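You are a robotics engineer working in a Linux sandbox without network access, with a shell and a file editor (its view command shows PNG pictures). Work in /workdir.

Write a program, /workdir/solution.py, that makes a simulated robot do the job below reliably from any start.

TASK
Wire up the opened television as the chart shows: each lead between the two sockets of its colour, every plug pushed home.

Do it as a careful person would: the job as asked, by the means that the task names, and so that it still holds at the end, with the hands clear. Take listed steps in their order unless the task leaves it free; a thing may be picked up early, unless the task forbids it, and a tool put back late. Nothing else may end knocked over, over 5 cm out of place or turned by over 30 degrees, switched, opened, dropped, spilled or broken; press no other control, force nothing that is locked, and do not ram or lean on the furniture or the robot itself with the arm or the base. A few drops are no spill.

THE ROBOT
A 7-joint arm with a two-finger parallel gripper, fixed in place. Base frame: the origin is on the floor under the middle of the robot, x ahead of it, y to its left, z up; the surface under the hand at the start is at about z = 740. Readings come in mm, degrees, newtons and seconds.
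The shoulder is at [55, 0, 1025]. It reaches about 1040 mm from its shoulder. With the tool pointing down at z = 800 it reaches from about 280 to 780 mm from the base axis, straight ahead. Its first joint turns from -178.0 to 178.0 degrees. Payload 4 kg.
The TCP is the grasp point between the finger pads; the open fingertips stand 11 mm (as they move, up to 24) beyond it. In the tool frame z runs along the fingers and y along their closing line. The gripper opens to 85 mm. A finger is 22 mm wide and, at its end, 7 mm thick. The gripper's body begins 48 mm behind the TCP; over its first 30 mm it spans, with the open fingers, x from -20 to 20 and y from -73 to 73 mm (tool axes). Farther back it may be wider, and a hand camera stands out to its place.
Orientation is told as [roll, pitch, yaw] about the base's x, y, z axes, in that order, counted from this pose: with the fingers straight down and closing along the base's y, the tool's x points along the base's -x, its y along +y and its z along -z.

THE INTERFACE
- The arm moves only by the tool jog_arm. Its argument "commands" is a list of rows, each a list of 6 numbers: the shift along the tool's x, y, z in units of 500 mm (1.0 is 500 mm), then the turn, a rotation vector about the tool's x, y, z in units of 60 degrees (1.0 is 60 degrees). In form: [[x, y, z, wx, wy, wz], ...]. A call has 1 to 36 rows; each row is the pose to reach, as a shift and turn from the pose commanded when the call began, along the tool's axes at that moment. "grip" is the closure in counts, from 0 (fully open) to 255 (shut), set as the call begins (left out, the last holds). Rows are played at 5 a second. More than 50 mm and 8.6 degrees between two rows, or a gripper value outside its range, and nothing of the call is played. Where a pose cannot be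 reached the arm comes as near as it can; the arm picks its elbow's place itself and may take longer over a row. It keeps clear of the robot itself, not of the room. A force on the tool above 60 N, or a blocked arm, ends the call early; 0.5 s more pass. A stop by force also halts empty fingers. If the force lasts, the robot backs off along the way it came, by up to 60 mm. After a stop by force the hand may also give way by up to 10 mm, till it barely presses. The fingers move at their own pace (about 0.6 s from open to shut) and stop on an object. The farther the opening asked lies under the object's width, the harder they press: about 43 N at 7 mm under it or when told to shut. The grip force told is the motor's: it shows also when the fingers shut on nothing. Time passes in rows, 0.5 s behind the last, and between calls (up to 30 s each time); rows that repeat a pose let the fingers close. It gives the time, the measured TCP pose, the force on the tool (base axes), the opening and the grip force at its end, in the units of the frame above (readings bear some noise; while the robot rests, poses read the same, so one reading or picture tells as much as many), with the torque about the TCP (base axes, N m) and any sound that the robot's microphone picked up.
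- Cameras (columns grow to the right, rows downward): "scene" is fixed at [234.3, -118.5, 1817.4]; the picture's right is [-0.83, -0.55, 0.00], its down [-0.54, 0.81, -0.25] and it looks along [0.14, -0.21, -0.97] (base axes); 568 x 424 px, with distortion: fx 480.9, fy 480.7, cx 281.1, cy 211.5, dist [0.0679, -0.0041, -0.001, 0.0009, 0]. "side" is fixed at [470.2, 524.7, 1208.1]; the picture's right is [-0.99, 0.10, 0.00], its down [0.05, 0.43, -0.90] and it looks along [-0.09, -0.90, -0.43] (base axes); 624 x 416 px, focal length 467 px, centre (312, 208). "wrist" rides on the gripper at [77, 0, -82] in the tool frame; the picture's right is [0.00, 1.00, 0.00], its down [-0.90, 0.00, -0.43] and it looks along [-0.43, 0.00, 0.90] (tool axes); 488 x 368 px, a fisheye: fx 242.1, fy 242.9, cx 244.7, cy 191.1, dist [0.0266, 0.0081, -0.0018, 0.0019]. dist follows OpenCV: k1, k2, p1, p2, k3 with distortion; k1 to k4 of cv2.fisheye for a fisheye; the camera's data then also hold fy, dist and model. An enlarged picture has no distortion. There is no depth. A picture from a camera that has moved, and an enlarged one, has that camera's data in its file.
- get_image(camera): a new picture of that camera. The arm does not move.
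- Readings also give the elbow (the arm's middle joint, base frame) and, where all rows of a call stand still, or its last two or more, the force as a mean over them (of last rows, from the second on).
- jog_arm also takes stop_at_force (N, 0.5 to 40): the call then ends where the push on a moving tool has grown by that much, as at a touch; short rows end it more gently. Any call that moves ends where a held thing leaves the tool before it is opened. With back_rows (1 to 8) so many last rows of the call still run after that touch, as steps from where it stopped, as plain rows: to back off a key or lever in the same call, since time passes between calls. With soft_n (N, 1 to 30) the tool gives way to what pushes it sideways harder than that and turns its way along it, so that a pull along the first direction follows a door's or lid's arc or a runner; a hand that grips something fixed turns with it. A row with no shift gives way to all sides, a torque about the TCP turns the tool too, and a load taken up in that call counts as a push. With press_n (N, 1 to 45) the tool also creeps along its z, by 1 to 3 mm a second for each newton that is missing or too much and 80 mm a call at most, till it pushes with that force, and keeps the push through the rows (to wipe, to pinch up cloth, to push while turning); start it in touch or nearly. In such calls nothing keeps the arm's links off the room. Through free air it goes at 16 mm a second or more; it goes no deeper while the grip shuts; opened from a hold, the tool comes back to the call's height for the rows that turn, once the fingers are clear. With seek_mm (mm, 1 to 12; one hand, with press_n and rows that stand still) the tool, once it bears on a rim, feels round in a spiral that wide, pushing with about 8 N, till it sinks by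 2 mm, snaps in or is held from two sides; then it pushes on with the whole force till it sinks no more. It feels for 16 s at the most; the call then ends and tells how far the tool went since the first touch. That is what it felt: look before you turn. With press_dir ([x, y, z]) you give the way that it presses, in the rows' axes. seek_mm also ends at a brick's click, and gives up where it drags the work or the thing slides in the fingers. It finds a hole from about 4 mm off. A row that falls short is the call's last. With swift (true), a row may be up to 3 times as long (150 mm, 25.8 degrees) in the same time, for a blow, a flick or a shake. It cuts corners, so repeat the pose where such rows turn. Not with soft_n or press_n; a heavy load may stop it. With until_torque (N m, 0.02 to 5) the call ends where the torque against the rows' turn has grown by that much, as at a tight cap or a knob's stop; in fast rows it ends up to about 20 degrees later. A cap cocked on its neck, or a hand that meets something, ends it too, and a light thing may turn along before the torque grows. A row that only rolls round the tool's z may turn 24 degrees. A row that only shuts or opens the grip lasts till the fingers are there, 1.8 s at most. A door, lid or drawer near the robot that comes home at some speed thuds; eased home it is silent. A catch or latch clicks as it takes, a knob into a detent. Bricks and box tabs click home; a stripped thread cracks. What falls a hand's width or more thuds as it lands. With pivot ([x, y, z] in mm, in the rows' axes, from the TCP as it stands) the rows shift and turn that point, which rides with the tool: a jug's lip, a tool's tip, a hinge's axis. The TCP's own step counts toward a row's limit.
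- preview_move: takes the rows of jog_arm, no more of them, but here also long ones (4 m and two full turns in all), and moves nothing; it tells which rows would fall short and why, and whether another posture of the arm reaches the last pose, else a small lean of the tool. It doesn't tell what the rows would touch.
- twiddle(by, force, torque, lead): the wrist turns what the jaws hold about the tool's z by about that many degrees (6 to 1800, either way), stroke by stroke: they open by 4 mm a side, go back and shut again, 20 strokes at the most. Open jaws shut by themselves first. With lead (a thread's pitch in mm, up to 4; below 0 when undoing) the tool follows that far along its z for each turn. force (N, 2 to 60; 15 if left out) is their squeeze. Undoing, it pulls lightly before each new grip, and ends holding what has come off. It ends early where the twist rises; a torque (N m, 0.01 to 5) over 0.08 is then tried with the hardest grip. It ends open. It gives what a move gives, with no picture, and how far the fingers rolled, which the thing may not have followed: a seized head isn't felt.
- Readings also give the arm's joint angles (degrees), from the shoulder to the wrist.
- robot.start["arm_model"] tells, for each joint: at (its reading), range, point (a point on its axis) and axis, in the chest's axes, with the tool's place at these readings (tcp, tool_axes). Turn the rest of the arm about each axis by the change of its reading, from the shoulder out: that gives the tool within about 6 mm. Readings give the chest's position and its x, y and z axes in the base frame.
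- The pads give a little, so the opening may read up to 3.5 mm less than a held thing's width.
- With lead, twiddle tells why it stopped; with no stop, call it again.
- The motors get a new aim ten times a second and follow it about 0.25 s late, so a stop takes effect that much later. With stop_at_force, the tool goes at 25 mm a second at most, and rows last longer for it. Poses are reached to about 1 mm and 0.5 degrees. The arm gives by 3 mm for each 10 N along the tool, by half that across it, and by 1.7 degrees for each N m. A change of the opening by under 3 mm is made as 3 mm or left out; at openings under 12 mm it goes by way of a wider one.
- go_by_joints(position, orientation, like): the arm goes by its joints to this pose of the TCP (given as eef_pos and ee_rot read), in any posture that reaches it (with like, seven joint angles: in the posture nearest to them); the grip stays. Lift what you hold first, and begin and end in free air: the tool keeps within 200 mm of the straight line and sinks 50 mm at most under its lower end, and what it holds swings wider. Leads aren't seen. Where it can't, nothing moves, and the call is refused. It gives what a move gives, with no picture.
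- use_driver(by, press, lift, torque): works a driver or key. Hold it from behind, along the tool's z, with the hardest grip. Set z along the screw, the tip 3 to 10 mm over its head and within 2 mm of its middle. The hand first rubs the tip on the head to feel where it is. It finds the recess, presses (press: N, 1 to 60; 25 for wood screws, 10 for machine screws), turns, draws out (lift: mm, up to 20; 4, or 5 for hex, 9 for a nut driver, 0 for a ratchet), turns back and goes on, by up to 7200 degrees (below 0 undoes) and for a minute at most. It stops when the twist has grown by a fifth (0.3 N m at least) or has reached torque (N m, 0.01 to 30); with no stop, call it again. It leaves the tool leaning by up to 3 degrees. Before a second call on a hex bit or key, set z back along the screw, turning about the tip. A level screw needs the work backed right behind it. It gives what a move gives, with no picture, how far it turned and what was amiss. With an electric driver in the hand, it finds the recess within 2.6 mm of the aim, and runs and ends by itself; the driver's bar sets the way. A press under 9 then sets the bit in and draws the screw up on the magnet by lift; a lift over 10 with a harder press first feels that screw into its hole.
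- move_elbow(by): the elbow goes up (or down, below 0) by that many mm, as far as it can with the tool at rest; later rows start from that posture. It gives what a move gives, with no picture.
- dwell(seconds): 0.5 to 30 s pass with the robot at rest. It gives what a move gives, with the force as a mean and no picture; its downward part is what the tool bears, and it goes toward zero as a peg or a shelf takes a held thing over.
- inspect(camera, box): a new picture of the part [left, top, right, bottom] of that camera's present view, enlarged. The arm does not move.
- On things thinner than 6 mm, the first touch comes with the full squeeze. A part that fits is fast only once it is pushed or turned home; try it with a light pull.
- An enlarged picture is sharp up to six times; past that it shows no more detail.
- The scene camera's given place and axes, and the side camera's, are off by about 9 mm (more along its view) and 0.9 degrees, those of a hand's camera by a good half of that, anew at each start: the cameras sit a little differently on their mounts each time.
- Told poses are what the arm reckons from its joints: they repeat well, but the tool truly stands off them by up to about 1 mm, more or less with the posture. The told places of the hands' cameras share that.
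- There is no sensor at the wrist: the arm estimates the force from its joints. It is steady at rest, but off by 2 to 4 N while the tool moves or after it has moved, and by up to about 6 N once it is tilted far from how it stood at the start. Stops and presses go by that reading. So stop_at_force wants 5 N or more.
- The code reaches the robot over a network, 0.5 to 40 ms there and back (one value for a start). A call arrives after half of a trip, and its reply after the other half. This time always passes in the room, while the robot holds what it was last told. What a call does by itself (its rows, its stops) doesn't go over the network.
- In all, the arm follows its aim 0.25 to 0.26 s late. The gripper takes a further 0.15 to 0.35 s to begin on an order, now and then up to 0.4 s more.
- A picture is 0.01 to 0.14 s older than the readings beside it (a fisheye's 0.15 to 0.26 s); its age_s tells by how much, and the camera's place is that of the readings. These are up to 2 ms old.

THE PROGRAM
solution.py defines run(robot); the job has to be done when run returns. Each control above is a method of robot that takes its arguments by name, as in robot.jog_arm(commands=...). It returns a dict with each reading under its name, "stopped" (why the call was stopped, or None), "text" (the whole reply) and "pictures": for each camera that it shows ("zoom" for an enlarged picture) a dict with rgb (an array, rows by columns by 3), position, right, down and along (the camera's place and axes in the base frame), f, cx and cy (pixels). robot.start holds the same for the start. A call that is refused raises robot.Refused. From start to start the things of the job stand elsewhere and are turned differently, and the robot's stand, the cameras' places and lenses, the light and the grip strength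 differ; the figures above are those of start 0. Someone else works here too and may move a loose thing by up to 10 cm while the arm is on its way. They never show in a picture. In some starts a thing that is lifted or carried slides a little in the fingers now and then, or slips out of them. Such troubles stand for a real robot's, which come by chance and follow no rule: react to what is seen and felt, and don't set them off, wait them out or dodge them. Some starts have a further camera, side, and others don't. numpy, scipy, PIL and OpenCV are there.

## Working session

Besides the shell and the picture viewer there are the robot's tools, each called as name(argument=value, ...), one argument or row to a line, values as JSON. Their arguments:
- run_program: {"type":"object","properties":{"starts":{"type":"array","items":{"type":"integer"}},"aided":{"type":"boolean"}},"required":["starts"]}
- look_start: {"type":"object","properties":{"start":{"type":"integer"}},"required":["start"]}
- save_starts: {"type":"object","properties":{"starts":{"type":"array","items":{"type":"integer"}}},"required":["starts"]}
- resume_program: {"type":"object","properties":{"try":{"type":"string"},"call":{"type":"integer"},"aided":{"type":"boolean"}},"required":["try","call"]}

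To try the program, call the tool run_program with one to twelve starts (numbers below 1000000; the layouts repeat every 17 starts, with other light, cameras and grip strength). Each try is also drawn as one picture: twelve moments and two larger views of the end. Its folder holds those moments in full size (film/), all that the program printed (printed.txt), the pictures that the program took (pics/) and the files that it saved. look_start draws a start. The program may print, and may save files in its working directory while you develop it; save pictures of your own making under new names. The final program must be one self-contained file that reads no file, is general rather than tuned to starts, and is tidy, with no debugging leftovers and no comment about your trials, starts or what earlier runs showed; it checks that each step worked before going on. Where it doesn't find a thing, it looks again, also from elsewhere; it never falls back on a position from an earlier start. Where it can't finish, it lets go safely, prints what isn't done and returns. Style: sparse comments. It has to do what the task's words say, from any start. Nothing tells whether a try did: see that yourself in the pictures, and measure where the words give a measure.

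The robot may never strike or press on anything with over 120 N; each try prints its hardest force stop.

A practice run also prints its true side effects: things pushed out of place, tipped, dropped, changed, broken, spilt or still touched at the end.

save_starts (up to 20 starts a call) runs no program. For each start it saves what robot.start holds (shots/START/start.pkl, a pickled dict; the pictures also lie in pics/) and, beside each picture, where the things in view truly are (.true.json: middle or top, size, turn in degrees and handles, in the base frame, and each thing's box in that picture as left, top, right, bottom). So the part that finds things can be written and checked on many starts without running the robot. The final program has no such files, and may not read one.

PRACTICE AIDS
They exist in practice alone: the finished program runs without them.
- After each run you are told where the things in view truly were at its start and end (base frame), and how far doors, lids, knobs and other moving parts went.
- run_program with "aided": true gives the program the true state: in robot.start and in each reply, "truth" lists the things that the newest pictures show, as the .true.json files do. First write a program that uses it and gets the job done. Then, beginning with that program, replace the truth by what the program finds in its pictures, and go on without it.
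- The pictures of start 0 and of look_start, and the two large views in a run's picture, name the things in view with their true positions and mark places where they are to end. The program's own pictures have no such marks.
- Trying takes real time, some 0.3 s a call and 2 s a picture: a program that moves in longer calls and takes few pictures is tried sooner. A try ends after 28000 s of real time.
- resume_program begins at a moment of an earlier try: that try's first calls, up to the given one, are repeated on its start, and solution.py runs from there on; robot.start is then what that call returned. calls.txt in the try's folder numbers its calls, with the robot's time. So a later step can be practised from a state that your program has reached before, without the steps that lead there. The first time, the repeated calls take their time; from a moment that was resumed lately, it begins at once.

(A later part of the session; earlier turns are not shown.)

View /workdir/v/m.png

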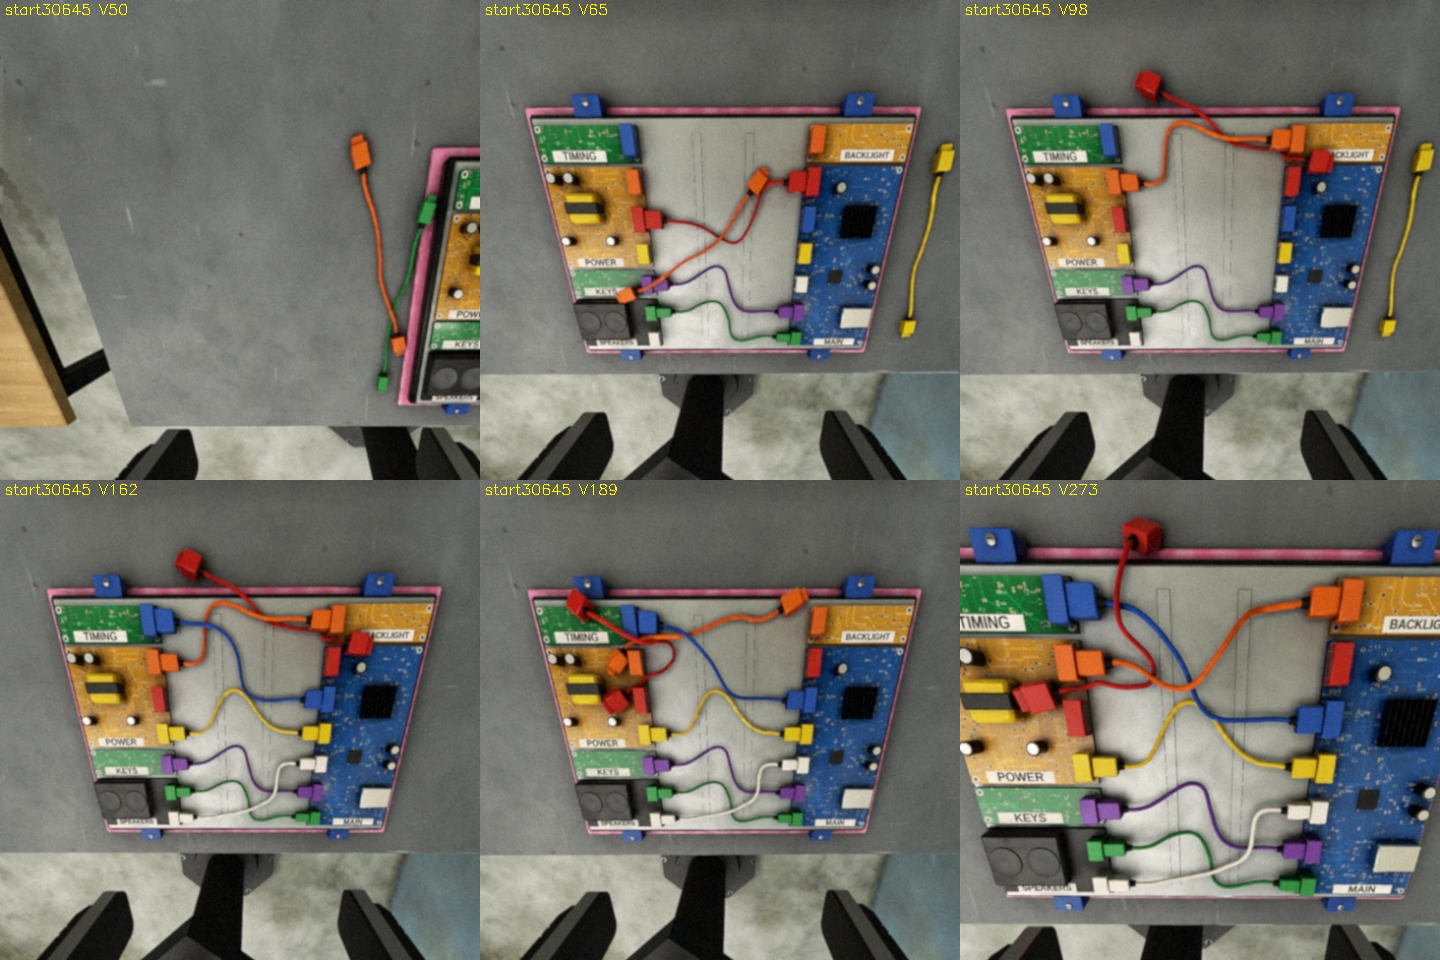

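```bash
cd /workdir; wc -l src/*.py; cat build.sh; cat src/h_job.py
```

```text
  198 src/a_model.py
   75 src/b_tv.py
  268 src/c_fit.py
  133 src/d_leads.py
  179 src/e_arm.py
   37 src/f_setup.py
  126 src/g_plan.py
  452 src/h_job.py
   10 src/z_run.py
 1478 total
#!/bin/bash
# usage: build.sh [dev files...]
cd /workdir
if [ -n "$1" ]; then cat src/[a-z]_*.py "$@" > solution.py; else cat src/[a-z]_*.py > solution.py; fi
python3 -c "import ast;ast.parse(open('solution.py').read())"
# Where to look for loose plugs: the middle and the half sizes of each zone, the plugs' height there, the camera's y.
Zone = collections.namedtuple('Zone', 'x y half level stand')
INSIDE = [Zone(0, 0, (200, 235), 8, stand) for stand in (0, -140, 140)]
BESIDE = [Zone(50, side * 400, (270, 240), TABLE + 7, side * 352) for side in (1, -1)]
BEYOND = [Zone(100, side * 620, (300, 260), TABLE + 7, side * 546) for side in (1, -1)]
# Stand-ins for a plug that cannot be made out, its cord running over an edge of the set or up to the sockets.
STAND_INS = ([Pose([end * (RIM + 22), y, 0], turn(90 - 90 * end)) for end in (1, -1) for y in range(-100, 101, 20)]
             + [Pose([x, side * FACE, 8], turn(90 * side)) for side in (1, -1) for x in range(-120, 121, 20)])
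# Small turns (roll, pitch, yaw) that work a pushed plug past the rim of its socket.
ROCKING = ((0, -2, 0), (2, -2, 1), (0, 0, 1.5), (-2, 1, 0), (0, 0, -1.5), (2, -2, -1), (-2, -2, 0), (0, -1, 0))


class Job:
    def __init__(self, robot):
        self.arm, self.tv, self.bare, self.home = Arm(robot), None, {}, set()
        self.tries, self.misses = collections.Counter(), collections.defaultdict(list)
        self.holding, self.pinches, self.tipping = None, [], TIPPING

    def height(self, z):
        return self.tv.p[2] + z

    def facing(self, x, y, z, yaw):
        return self.tv * Pose([x, y, z], turn(yaw))

    def seat(self, side, colour):
        return self.tv * socket_pose(side, colour)

    def overhang(self, side, colour):
        """Where the free end of a lead comes to lie when it has been laid across from the other socket."""
        x = min(socket_pose(-side, colour).p[0], FAR_LIMIT)
        return self.facing(x, side * (SPAN - FACE + SHOULDER), 17, 90 * side)

    def plan(self, colour, plug, bumps=NO_BUMPS):
        return plan_grasp(self.arm, self.tv, colour, plug, bumps, self.home)

    def first_side(self, colour):
        """The socket to begin with, so that the free end comes to lie clear of tall parts."""
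        return min(ROWS, key=lambda side: max(self.plan(colour, self.overhang(-side, colour).shift(y=drift)).cost
                                              for drift in (-12, 0, 12)) - 2 * side)

    def open_sides(self, colour):
        return [side for side in ROWS if (side, colour) not in self.home]

    def failures(self, colour, plug):
        """The plug's poses in the attempts that failed at about this place."""
        return [miss for miss in self.misses[colour] if np.linalg.norm((miss.p - plug.p)[:2]) < 15]

    def doubt(self, colour, plug):
        return len(self.failures(colour, plug))

    def overview(self, zone):
        arm, (x, y, _, level, stand) = self.arm, zone
        arm.travel(arm.drawn_in(self.facing(x - 50, stand, level + 293, 180)), self.height(170), rest=2, opening=85)
        arm.raise_elbow()
        return arm.look(self.tv.out([0.6 * x, y, level]), 230 if y else 250)

    def survey(self, zone, colours):
        """The leads that have a loose plug in a zone."""
        view, tv, (x, y, half, level, stand) = self.overview(zone), self.tv, zone
        if zone in INSIDE:
            view.discount(self.bare[zone], tv)

        def within(X):
            q = tv.into(X)[..., :2]
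            if zone in INSIDE:
                return (np.abs(q - (0, stand / 8)) < (190, 200)).all(-1)
            return (q[..., 0] > -190) & (np.abs(q) > (190, 218)).any(-1)

        def lowered(plug):
            z = np.interp(abs(tv.into(plug.p)[0]), (RIM, RIM + 16), (level, min(level, TABLE + 12)))
            return Pose(view.ground(view.project(plug.p), self.height(z)), plug.R)

        leads = []
        for colour in colours:
            anchors = [self.seat(side, colour) for side in ROWS if (side, colour) in self.home]
            found = spot_plugs(view, colour, tv.shift(x, y, level), half, within, anchors)
            found = [(score, lowered(plug)) for score, plug in found]
            found = [(score - 0.1 * self.doubt(colour, p), p) for score, p in found if self.doubt(colour, p) < 6]
            if found:
                leads.append(Lead(view, colour, sorted(found, key=lambda f: -f[0]), anchors))
            if anchors and zone in INSIDE:
                strays = [Lead(view, colour, [(0.4, tv * end)], anchors) for end in STAND_INS]
                leads += [lead for lead in strays if len(lead.cord)]
        return leads

    def measure(self, colour, guess, spread):
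        """Looks at a plug from above, on either side, and from behind."""
        arm, views, yaw = self.arm, [], guess.angles()[0]
        self.misses[colour].append(guess)
        for distance, slant, aside in ((165, 0, 40), (165, 0, -40), (185, 30, 0)):
            pose = vantage(guess.p, yaw, distance, slant, 0, aside)
            arm.travel(arm.drawn_in(pose.lift(max(0, self.height(55) - pose.p[2]))), self.height(70), rest=2,
                       opening=WIDTH[colour] + 12)
            views.append(arm.look(guess.p, 26 + spread))
        points = lattice(Pose(guess.p, turn(yaw)), spread, spread, np.arange(-0.8 * spread, spread, 1.5), 1.5)
        tilts, fits = list(itertools.product(range(-24, 25, 8), (-12, 0, 12, 24), (-25, 0, 25, 90))), []
        for heading in (yaw, yaw + 180):
            found = search_plug(views, colour, points, [turn(heading + a, b, c) for a, b, c in tilts], 6)
            fits += [(score, *fit_plug(views, pose, colour)) for score, pose in found]
        score, plug, agreement = max(fits, key=lambda fit: fit[0] + fit[2])
        sockets = [self.seat(side, colour).out([SHOULDER + SOCKET_DEPTH / 2, 0, 0]) for side in ROWS]
        if score < 0.55 or agreement < 0.45 or np.linalg.norm(sockets - plug.p, axis=1).min() < 9:
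            raise Mishap('the %s plug is not where it was seen' % colour)
        if abs(plug.angles()[2]) > 90:
            plug = plug * Pose(np.zeros(3), turn(0, 0, 180))
        # This stands as a failure until the plug has been moved.
        self.misses[colour][-1:] = [plug, plug]
        return plug

    def take(self, colour, plug, grasp):
        """Grips a plug; gives its pose in the hand."""
        arm, skew = self.arm, abs((grasp.hand.inverse() * plug).angles()[2])
        if skew > 27:
            raise Mishap('the %s plug lies on its side' % colour)
        if grasp.hand.into(plug.p)[2] - skew / 4 < -28.5:
            raise Mishap('there is no room for the fingers beside the %s plug' % colour)
        arm.travel(grasp.hand.shift(z=28), self.height(60), speed=25, opening=grasp.opening)
        arm.move(grasp.hand, speed=5, rest=1, stop_at_force=12)
        short = grasp.hand.into(arm.pose.p)[2]
        if arm.pose.into(plug.p)[2] < -28.5 or not arm.near(grasp.hand.shift(z=short), 3, 3):
            raise Mishap('the fingers met something beside the %s plug' % colour)
        if short > 1.5:
            arm.move(arm.pose.shift(z=1 if arm.stopped else short), rest=1)
        arm.grip(0)
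        if not -2 < arm.gap - WIDTH[colour] < 3.5:
            raise Mishap('the fingers did not close on the %s plug' % colour)
        self.holding = WIDTH[colour]
        seen = arm.pose.inverse() * plug
        _, pitch, roll = seen.angles()
        askew = max(arm.gap - WIDTH[colour] - 0.2, 0) * 5
        return Pose(seen.p * [1, 0, 1], turn(0, pitch, np.clip(roll, -askew, askew)))

    def pinch(self, lead, plug):
        """Grips the cord behind a plug that cannot be taken; gives the plug's place in the hand, were it straight."""
        arm, grasp = self.arm, plan_pinch(self.arm, self.tv, lead, plug, self.home, self.pinches)
        self.misses[lead.colour].append(plug)
        self.pinches.append(grasp.hand.p)
        arm.travel(grasp.hand.lift(35), self.height(70), speed=25, opening=grasp.opening)
        arm.move(grasp.hand.lift(-1.5), speed=4, rest=1, stop_at_force=7)
        arm.move(arm.pose.lift(0.7), rest=1)
        arm.grip(0)
        if not 0.3 < arm.gap < 2 * CORD + 0.2:
            raise Mishap('the fingers did not close on the %s cord' % lead.colour)
        self.holding = 2 * CORD
        self.pinches.clear()
        return Pose([lead.length_to(plug, arm.pose.p), 0, CORD - FINGERTIP])

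    def held(self, colour, hold, view=None):
        """Checks how the plug sits between the fingers."""
        hold, agreement = fit_held(view or self.arm.look((self.arm.pose * hold).p, 28), hold, colour)
        if agreement < 0.42 or abs(hold.angles()[1]) > 18:
            raise Mishap('the %s plug sits badly in the fingers' % colour)
        return hold

    def clear(self, hand):
        return hand.lift(max(0, 3 + intrusion(self.tv, hand.out(hand_points(self.arm.gap)), self.home)))

    def carry(self, colour, *goals, **options):
        self.misses[colour].clear()
        if not self.arm.move(*goals, **options) or self.arm.gap < self.holding - 4:
            raise Mishap('the %s lead was lost or caught on the way' % colour)

    def let_go(self, rise=45):
        """Opens and withdraws; a hand that leans far is set upright first, or a cord would stay on its finger."""
        arm, self.holding = self.arm, None
        arm.grip(arm.gap + 7)
        if arm.pose.R[2, 2] < 0.75:
            arm.move(Pose(arm.pose.out([0, 0, 8 - FINGERTIP]), turn(arm.pose.angles()[0])).lift(FINGERTIP), speed=12)
        arm.move(arm.pose.shift(z=20), arm.pose.lift(rise), speed=12, rest=1)

    def put_down(self):
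        """Lowers whatever the hand still holds, lets go and rises."""
        arm = self.arm
        if self.holding and arm.gap > self.holding - 3.7:
            under = np.vstack([hand_points(arm.gap), grid(Pose([7.5, 0, -26]), 14, 8, 4).reshape(-1, 3)])
            room = -intrusion(self.tv, arm.pose.out(under), self.home)
            if room > 3:
                arm.move(arm.pose.lift(2 - room), speed=5, stop_at_force=8)
        self.let_go(max(45, self.height(90) - arm.pose.p[2]))

    def set_aside(self, colour, plug, hold, bumps):
        """Lays a held plug down where the fingers can get at it better."""
        flat = Pose(np.r_[plug.p[:2], self.height(TABLE + HALF_HEIGHT)], turn(plug.angles()[0]))
        places = [flat.shift(x, y) for x in (0, -12, 15) for y in (-45, 45, -25, 25)]
        place = min(places, key=lambda p: self.plan(colour, p, bumps).cost + max(0, -150 - self.tv.into(p.p)[0]))
        place = self.arm.leaned(place.lift(2) * hold.inverse())
        self.carry(colour, self.arm.pose.lift(14), place.lift(16), place, speed=8, rest=1)
        self.let_go()

    def lift(self, colour, hold, towards):
        """Peels the lead off the table till it hangs free."""
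        arm, start = self.arm, self.arm.pose
        way = unit((towards - start.p) * [1, 1, 0])
        level = turn(start.angles()[0]) @ hold.R.T
        places = self.tv.into([start.p + along * way + up * UP for along, up in arc()[1:]])
        places[:, 0] = np.minimum(places[:, 0], max(self.tv.into(start.p)[0], 90))
        places[:, 2] = np.minimum(places[:, 2], CARRY)
        x, y, _ = places[-1]
        poses = [arm.drawn_in(Pose(self.tv.out(p), level)) for p in [*places, (x, y, CARRY), (min(x, 20), y, CARRY)]]
        self.carry(colour, start.lift(10), speed=5, stop_at_force=15)
        self.carry(colour, *poses, speed=30)

    def lay(self, colour, hold, side):
        """Brings the hanging lead over the television and lays it across, its held plug before the socket."""
        front = self.seat(side, colour).shift(x=-STANDOFF)
        slant = front.into(self.overhang(-side, colour).p)[1] / arc()[-1, 0]
        plugs = [front.shift(4 - along, slant * along, up) for along, up in arc()[:1:-1]] + [front.shift(-1, 0, 26)]
        x, y, _ = self.tv.into(plugs[0].p)
        above = [self.facing(at, y, CARRY - DEPTH, 90 * side) for at in (min(x, 0), x)]
        self.carry(colour, *[plug * hold.inverse() for plug in above], speed=35, rest=3)
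        self.carry(colour, *[self.clear(plug * hold.inverse()) for plug in plugs], speed=16)

    def turn_flat(self, colour, hold, roll):
        """Rolls the hand so that a plug that lay askew or on its side will lie flat; each way in turn."""
        self.tipping = -self.tipping
        hands = [self.clear((self.arm.pose * hold).nudge([0, 0, 0, -angle, 0, 0]) * hold.inverse())
                 for angle in ((self.tipping, -self.tipping) if abs(roll) > TIPPING else (roll,))]
        self.carry(colour, min(hands, key=lambda hand: abs(self.arm.excess(hand))), speed=12)

    def take_by_cord(self, lead, plug, side, other=None):
        """Lays a lead across the television; `other` is where its other plug lies, unless that is home."""
        colour = lead.colour
        roll = max((miss.angles()[2] for miss in self.failures(colour, plug)), key=abs, default=0)
        hold = self.pinch(lead, plug)
        if other is None:
            self.lay_over(colour, hold, side, roll)
        else:
            self.lift(colour, hold, other)
            self.lay(colour, hold, side)
            self.turn_flat(colour, hold, roll)
            self.put_down()

    def bring(self, colour, hold, side, height, *places):
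        """Raises the free end of a plugged-in lead, with some slack, and takes it through these places."""
        arm, plug = self.arm, self.arm.pose * hold
        slack = unit((self.seat(-side, colour).p - plug.p) * [1, 1, 0])
        high = Pose(np.r_[(plug.p + max(25, height / 2) * slack)[:2], self.height(height)], turn(plug.angles()[0]))
        self.carry(colour, Pose(arm.pose.p + 6 * slack + 14 * UP, arm.pose.R), speed=6, stop_at_force=15)
        self.carry(colour, *[self.clear(place * hold.inverse()) for place in (high, *places)], speed=12)

    def lay_over(self, colour, hold, side, roll=0):
        """Lays the free end of a plugged-in lead beyond the sockets, where the fingers can get at it."""
        place = self.overhang(side, colour)
        place = min((place.shift(y=y) for y in (0, -12, 12)), key=lambda p: round(self.plan(colour, p).cost))
        height = np.interp(hold.p[0], (30, 70, 125, 170), (50, 72, 45, 22))
        # A cord that is held far from its plug draws that along only if it is swung inwards.
        root, swing = self.seat(-side, colour).shift(BACK), np.interp(hold.p[0], (70, 100, 150), (0, 25, 55))
        inwards = side * np.sign(self.tv.into(self.arm.pose.p)[0])
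        place = root.nudge([0, 0, 0, 0, 0, inwards * swing]) * root.inverse() * place.shift(-swing / 4)
        self.bring(colour, hold, side, height, place.shift(7 - height / 2, 0, height - 17), place.shift(-7, 0, 8))
        self.turn_flat(colour, hold, roll)
        self.let_go()

    def press(self, way, newtons, rows, tip=None):
        """Pushes along that way, rocking about the plug's tip if that is given; gives how far the hand has come."""
        options = dict(press_n=newtons, press_dir=(FLIP @ self.arm.pose.R.T @ way).tolist())
        poses = [self.arm.pose] * rows
        if tip is not None:
            poses = [(self.arm.pose * tip).nudge([0, 0, 0, *rock]) * tip.inverse() for rock in ROCKING]
            poses += poses[-1:] * rows
        self.arm.play(poses, **options)
        return self.arm.pose.p @ way

    def push_in(self, seat, hold, forces):
        """Pushes until the nose has sunk in; gives where it touched and how far it went from there."""
        way = seat.R[:, 0]
        touch = self.press(way, 6, 5)
        contact = seat.into((self.arm.pose * hold).out([TIP, 0, 0]))[0] - SHOULDER
        travel = self.press(way, 26, 6) - touch
        for newtons in forces:
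            if travel < 5.3:
                travel = self.press(way, newtons, 4, hold.shift(TIP)) - touch
        return contact, self.press(way, 2, 4) - touch

    def insert(self, colour, hold, side):
        """Lines the held plug up with its socket and pushes it in, harder and off centre only if it must."""
        arm, seat, travel = self.arm, self.seat(side, colour), 0
        for attempt, (aside, up) in enumerate(((0, 0), (0, 0), (0, 1.5), (0, -1.5), (1.2, 0), (-1.2, 0), (0, 0))):
            self.carry(colour, seat.shift(-STANDOFF) * hold.inverse(), speed=5, rest=2, stop_at_force=12)
            view = arm.look(seat.out([-5, 0, 0]), 30)
            hold = self.held(colour, hold, view)
            found, agreement = fit_socket(view, seat, colour, arm.pose * hold)
            if agreement > 0.45:
                seat = found
            if not (-27 < hold.p[2] < -12 and 2 < hold.p[0] < 15):
                break
            self.carry(colour, seat.shift(SHOULDER - TIP - 2, aside, up + 0.2) * hold.inverse(), speed=4, rest=2)
            contact, travel = self.push_in(seat, hold, (26, 33, 42)[:1 + (attempt > 0) + (attempt > 5)])
            slip = (fit_held(arm.look((arm.pose * hold).p, 28), hold, colour, True)[0].p - hold.p)[0] / 0.6
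            travel += min(slip + 0.7, 0)
            if travel > 3.5:
                break
            if abs(contact - 0.3) > 2:
                # The touch tells the plug's distance from the camera, which the picture leaves open.
                sight = hold.p - CAMERA
                hold = Pose(hold.p - sight * np.clip(contact - 0.3, -4, 4) / sight[0], hold.R)
            self.carry(colour, arm.pose.shift(x=-9), speed=3, rest=1)
        if travel <= 3.5:
            raise Mishap('the %s plug does not go in' % colour)
        self.let_go()
        self.secure(side, colour)

    def gape(self, side, colour):
        arm, seat = self.arm, self.seat(side, colour)
        arm.travel(arm.drawn_in(vantage(seat.p, seat.angles()[0], 155, 0)), self.height(70), speed=30, rest=2)
        return fit_joint(arm.look(seat.p, 32), seat, colour)

    def secure(self, side, colour):
        """Looks whether a plug is home and pushes it again if it is not quite."""
        seat = self.seat(side, colour)
        self.home.discard((side, colour))
        gape = self.gape(side, colour)
        for newtons in (33, 38, 44):
            if gape is None or not (0.9 if newtons < 35 else 1.2) < gape < 6:
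                break
            plug = seat.shift(-gape)
            hold = self.take(colour, plug, self.plan(colour, plug))
            self.press(seat.R[:, 0], newtons, 5, hold.shift(TIP))
            self.press(seat.R[:, 0], 2, 4)
            self.let_go()
            gape = self.gape(side, colour)
        if gape is None or gape > 1.2:
            raise Mishap('the %s plug is not home' % colour)
        self.home.add((side, colour))
        if not self.open_sides(colour):
            self.tries[colour] = 0

    def reseat(self, colour, plug):
        """Draws out a plug that sticks in its socket and puts it in anew; False if it is not in a socket."""
        for side in self.open_sides(colour):
            seat = self.seat(side, colour)
            if (np.abs(seat.into(plug.p)) < (6.5, 3, 3)).all():
                with contextlib.suppress(Mishap):
                    self.secure(side, colour)
                    return True
                hold = self.take(colour, plug, self.plan(colour, plug))
                self.carry(colour, self.arm.pose.shift(x=-9), speed=3, rest=1)
                self.insert(colour, hold, side)
                return True
        return False

    def begin(self, leads):
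        """Takes the lead that comes away most easily and plugs in one end."""
        options = []
        for lead in leads:
            bumps = np.vstack([NO_BUMPS] + [other.bumps() for other in leads if other is not lead])
            for k, plug in enumerate(lead.plugs):
                cost = self.plan(lead.colour, plug, bumps).cost + 40 * lead.covered + 30 * ramp(lead.clarity, 1.0, 0.6)
                cost += 2 * self.tries[lead.colour] + 10 * self.doubt(lead.colour, plug)
                options.append((cost, lead, k, bumps))
        _, lead, k, bumps = min(options, key=lambda option: option[0])
        colour, plug, side = lead.colour, lead.plugs[k], self.first_side(lead.colour)
        other = lead.plugs[1 - k].p if len(lead.plugs) > 1 else plug.out([-SPAN, 0, 0])
        self.tries[colour] += 1
        if self.doubt(colour, plug) >= 2:
            self.take_by_cord(lead, plug, side, other)
            return
        on_table = self.tv.into(plug.p)[2] < -20
        plug = self.measure(colour, plug, 12 if on_table else 20)
        if self.reseat(colour, plug):
            return
        hold = self.take(colour, plug, self.plan(colour, plug, bumps))
        if on_table and hold.p[2] < -DEPTH - 4.8:
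            self.set_aside(colour, plug, hold, bumps)
            return
        hold = self.held(colour, hold)
        self.lift(colour, hold, other)
        self.lay(colour, hold, side)
        self.insert(colour, hold, side)

    def locate(self, side, colour):
        """Searches for the free end of a lead whose other end is home."""
        leads = []
        for zone in INSIDE + BESIDE:
            leads += [lead for lead in self.survey(zone, [colour])
                      if np.linalg.norm(lead.plugs[0].p - self.seat(-side, colour).p) < SPAN + 30]
            if any(lead.clarity + 0.1 * self.doubt(colour, lead.plugs[0]) > 0.55 for lead in leads):
                break
        if not leads:
            self.misses[colour].clear()
            raise Mishap('the free end of the %s lead is not to be seen' % colour)
        return max(leads, key=lambda lead: lead.clarity)

    def finish(self, colour):
        """Plugs in the second end of a lead."""
        (side,), plug = self.open_sides(colour), None
        self.tries[colour] += 1
        if not self.misses[colour]:
            with contextlib.suppress(Mishap):
                plug = self.measure(colour, self.overhang(side, colour), 20)
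        if plug is None:
            self.secure(-side, colour)
            lead = self.locate(side, colour)
            if self.doubt(colour, lead.plugs[0]) >= 2 or abs(self.tv.into(lead.plugs[0].p)[0]) > RIM + 8:
                self.take_by_cord(lead, lead.plugs[0], side)
                return
            plug = self.measure(colour, lead.plugs[0], 20)
        if self.reseat(colour, plug):
            return
        hold = self.take(colour, plug, self.plan(colour, plug))
        try:
            hold = self.held(colour, hold)
            self.bring(colour, hold, side, 36, self.seat(side, colour).shift(-STANDOFF, 0, 26))
            self.insert(colour, hold, side)
        except Mishap:
            if self.holding and self.arm.gap > self.holding - 4:
                self.lay_over(colour, hold, side)
            raise

    def review(self):
        for side, colour in sorted(self.home, key=lambda socket: tuple(socket_pose(*socket).p[1::-1])):
            self.secure(side, colour)

    def step(self, zones):
        """Does the next thing that is to be done; False if there is none."""
        pending = sorted((c for c in WIDTH if self.open_sides(c) and self.tries[c] < 28), key=lambda c: self.tries[c])
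        half_done = [c for c in pending if len(self.open_sides(c)) == 1]
        loose = [c for c in pending if c not in half_done]
        if half_done and (self.tries[half_done[0]] < 12 or not loose):
            self.finish(half_done[0])
            return True
        for least, inside in ((1.15, INSIDE[:1]), (0.8, INSIDE[1:])) if loose else ():
            for zone in inside + zones:
                leads = [lead for lead in self.survey(zone, loose) if lead.clarity > (0.6 if zone in INSIDE else least)]
                if leads:
                    zones.sort(key=lambda other: other is not zone)
                    self.begin(leads)
                    return True
        for colour in loose:
            self.tries[colour] += 10
            self.misses[colour].clear()
        return bool(pending)

    def work(self):
        self.tv, zones = find_television(self.arm), BESIDE + BEYOND
        self.bare = {zone: self.overview(zone) for zone in INSIDE[::-1]}
        for _ in range(120):
            try:
                if not self.step(zones):
                    self.review()
                    return
            except (Mishap, self.arm.robot.Refused) as mishap:
                print('Trying again:', mishap)
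                self.put_down()

    def withdraw(self):
        if self.holding:
            self.put_down()
        if self.tv:
            self.arm.travel(self.arm.drawn_in(self.facing(-50, 0, 300, 180)), self.height(170), opening=85)
```

```bash
cd /workdir; cat src/g_plan.py; cat src/z_run.py
```

```text
NO_BUMPS = np.zeros((0, 4))


class Lead:
    """A lead as one picture shows it: a loose plug first, then the other one if the cord leads to it."""

    def __init__(self, view, colour, found, anchors):
        self.view, self.colour, self.cord, self.covered = view, colour, np.zeros((0, 3)), 0.0
        best, self.plugs = found[0][0], [found[0][1]]
        pairs = [(end, (np.inf, anchor)) for end in found[:4] for anchor in anchors]
        for (score_a, a), (score_b, b) in pairs or itertools.combinations(found[:4], 2):
            if 45 < np.linalg.norm(a.p - b.p) < SPAN + 20:
                cord = trace_cord(view, colour, a, b)
                score = min(score_a, score_b) + ridge(view, colour, cord[None]).mean() - 0.4
                if score > best:
                    best, self.plugs, self.cord = score, [a, b], cord
        self.clarity = best
        if len(self.cord):
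            line = np.vstack([self.cord, (self.cord[1:] + self.cord[:-1]) / 2]
                             + [plug.out(np.linspace([BACK + 2, 0, 5], [TIP - 3, 0, 5], 20)) for plug in self.plugs])
            shares = {c: sample(view.share(c), view.project(line)[None])[0] for c in WIDTH}
            own = shares.pop(colour)
            self.covered = min(ramp(np.max(list(shares.values()), 0) - own, 0.2, 0.7).sum() / 3, 1.0)

    def behind(self, plug):
        """Points along the cord from this plug on."""
        if len(self.cord):
            return self.cord[::1 if plug is self.plugs[0] else -1][:56]
        return tail(self.view, self.colour, plug, 54)[1]

    def length_to(self, plug, point):
        """How much of the lead lies between a point of the cord and this plug; seen from above it may look less."""
        seen = np.linalg.norm((plug.p - point)[:2])
        if not len(self.cord):
            return seen
        cord = self.cord[::-1 if plug is self.plugs[0] else 1, :2]
        rest = np.vstack([cord[:np.linalg.norm(cord - point[:2], axis=1).argmin():5], point[:2]])
        return max(seen, SPAN + BACK - RELIEF[2] - np.linalg.norm(np.diff(rest, axis=0), axis=1).sum())

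    def bumps(self):
        """Rows of x, y, radius and top that cover the lead."""
        rows = [np.c_[self.cord[:, :2], np.full(len(self.cord), CORD + 1.5), self.cord[:, 2] + CORD]]
        for plug in self.plugs:
            half = WIDTH[self.colour] / 2 - 2
            X = grid(plug.shift(x=-2), 14, half, half / 2).reshape(-1, 3)
            rows.append(np.c_[X[:, :2], np.full(len(X), 4.0), X[:, 2] + HALF_HEIGHT])
        return np.vstack(rows)


def hand_points(opening):
    """Points on the underside of the fingers and of their links."""
    outs = (-1, 2, 5, 8, 11, 13, 15, 17, 20, 23, 26, 31, 37, 43, 50, 60)
    profile = zip(outs, np.interp(outs, (8, 11, 13, 26, 37, 50, 60), (0, 4, 8, 38, 40, 62, 85)))
    return np.array([[x, side * (opening / 2 + out), up - FINGERTIP] for out, up in profile for side in (-1, 1)
                     for x in np.linspace(-FINGER_HALF_WIDTH, FINGER_HALF_WIDTH, 7)])


def intrusion(tv, X, home, bumps=NO_BUMPS):
    """How far these points must rise to be clear of the table, the television and the leads."""
    q, boxes = tv.into(X), list(PARTS)
    for side, colour in SOCKETS:
        x, solids = socket_pose(side, colour).p[0], [(SOCKET_WALL, SOCKET_DEPTH, SOCKET_TOP)]
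        if (side, colour) in home:
            solids.append((0, BACK - SHOULDER, MOUTH_Z + HALF_HEIGHT))
        for wall, depth, top in solids:
            half = WIDTH[colour] / 2 + wall
            boxes.append((x - half, x + half, *sorted((side * FACE, side * (FACE + depth))), top))
    x0, x1, y0, y1, top = np.array(boxes, float).T[:, :, None]
    over = (q[:, 0] > x0 - 1) & (q[:, 0] < x1 + 1) & (q[:, 1] > y0 - 1) & (q[:, 1] < y1 + 1)
    depth = (np.where(over, top, TABLE) - q[:, 2]).max()
    bumps = bumps[np.linalg.norm(bumps[:, :2] - X[:, :2].mean(0), axis=1) < 60]
    over = np.linalg.norm(bumps[:, None, :2] - X[:, :2], axis=-1) < bumps[:, 2:3]
    return np.where(over, bumps[:, 3:] - X[:, 2], -np.inf).max(initial=depth + 1.2)


Grasp = collections.namedtuple('Grasp', 'cost hand opening')


def plan_grasp(arm, tv, colour, plug, bumps, home):
    """The cheapest way to take a plug by its sides."""
    yaw, pitch, roll = plug.angles()
    twist, options = abs(arm.twist(Pose(plug.p, turn(yaw)))), []
    for tilt, room, ahead in itertools.product((0, -8, 8, -16, 16, -24, 24), (12, 8, 5), (7.5, 6, 9.5)):
        R = turn(yaw, np.clip(pitch, -20, 30), np.clip(roll, -25, 25) + tilt)
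        R = arm.leaned(Pose(plug.p, R).shift(-ahead, 0, DEPTH)).R
        hand, opening = Pose(plug.p, R).shift(-ahead, 0, DEPTH), WIDTH[colour] + room
        points = np.vstack([hand_points(opening), hand_points(opening - room / 2 - 1)[:14]])
        rise = max(intrusion(tv, hand.out(points), home, bumps), 0)
        hand = hand.shift(z=rise / R[2, 2])
        skew = abs((hand.inverse() * plug).angles()[2])
        x, y, _ = tv.into(hand.p)
        cost = (rise + 3 * max(rise - 7, 0) + 0.3 * skew + 0.012 * (12 - room) ** 2 + 0.03 * (12 - room)
                + 0.3 * abs(ahead - 7.5) + 6 * (rise > 4.2) + 4 * abs(arm.excess(hand, -4))
                + 0.15 * np.degrees(np.arccos(min(R[2, 2], 1.0))) + 20 * (x > 130 and abs(y) < 310)
                + 2 * ramp(twist, 100, 160) + 18 * ramp(twist, 160, 178))
        options.append(Grasp(cost, hand, opening))
    return min(options, key=lambda option: option.cost)


def plan_pinch(arm, tv, lead, plug, home, failed, opening=19):
    """The cheapest way to take a cord behind its plug, with the fingertips just clear of what is under it."""
    view, line, options = lead.view, lead.behind(plug), []
    others = np.max([view.share(c) for c in WIDTH if c != lead.colour], 0)
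    for k in range(5, len(line) - 2):
        # A cord that is not at the height it was traced at is not quite where it seems to be.
        ahead, sag = line[k - 2] - line[k + 2], intrusion(tv, line[k:k + 1], home)
        point = view.ground(view.project(line[k]), line[k, 2] + np.clip(sag + CORD, -8, 8))
        place = Pose(point, turn(np.degrees(np.arctan2(ahead[1], ahead[0]))))
        hand = arm.leaned(place.lift(FINGERTIP))
        rise = intrusion(tv, hand.out(hand_points(opening)), home)
        slack = point[2] - line[k, 2] + rise - intrusion(tv, line[max(k - 5, 0):k + 6], home)
        crowd = sum(sample(others, view.project(grid(place, 14, opening / 2 + out, 1.5))).mean() for out in (0, 7))
        clarity = ridge(view, lead.colour, line[None, k - 2:k + 3])[0]
        cost = (0.7 * max(slack, 0) + 60 * crowd + 0.15 * k - 8 * clarity + 2 * max(abs(sag) - 14, 0)
                + 50 * (abs(arm.twist(hand)) > 168) + 12 * sum(np.linalg.norm((p - hand.p)[:2]) < 12 for p in failed))
        options.append(Grasp(cost, hand.lift(rise), opening))
    return min(options, key=lambda option: option.cost)


def arc():
    """Where a held plug is, (towards the other plug, up), while the other one keeps its place on the ground."""
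    angles = np.radians(np.linspace(0, 62, 9))
    radius = SPAN + TIP - 24 * (angles / angles[-1]) ** 2
    return np.c_[SPAN + TIP - radius * np.cos(angles), radius * np.sin(angles)]


def run(robot):
    job = Job(robot)
    for stage in (job.work, job.withdraw):
        try:
            stage()
        except (Mishap, robot.Refused) as mishap:
            print('Stopped:', mishap)
    missing = ['%s %s' % ('left' if side > 0 else 'right', colour) for side, colour in SOCKETS
               if (side, colour) not in job.home]
    print('Not done, no plug is home in these sockets: ' + ', '.join(missing) if missing else 'All 14 plugs are home.')
```

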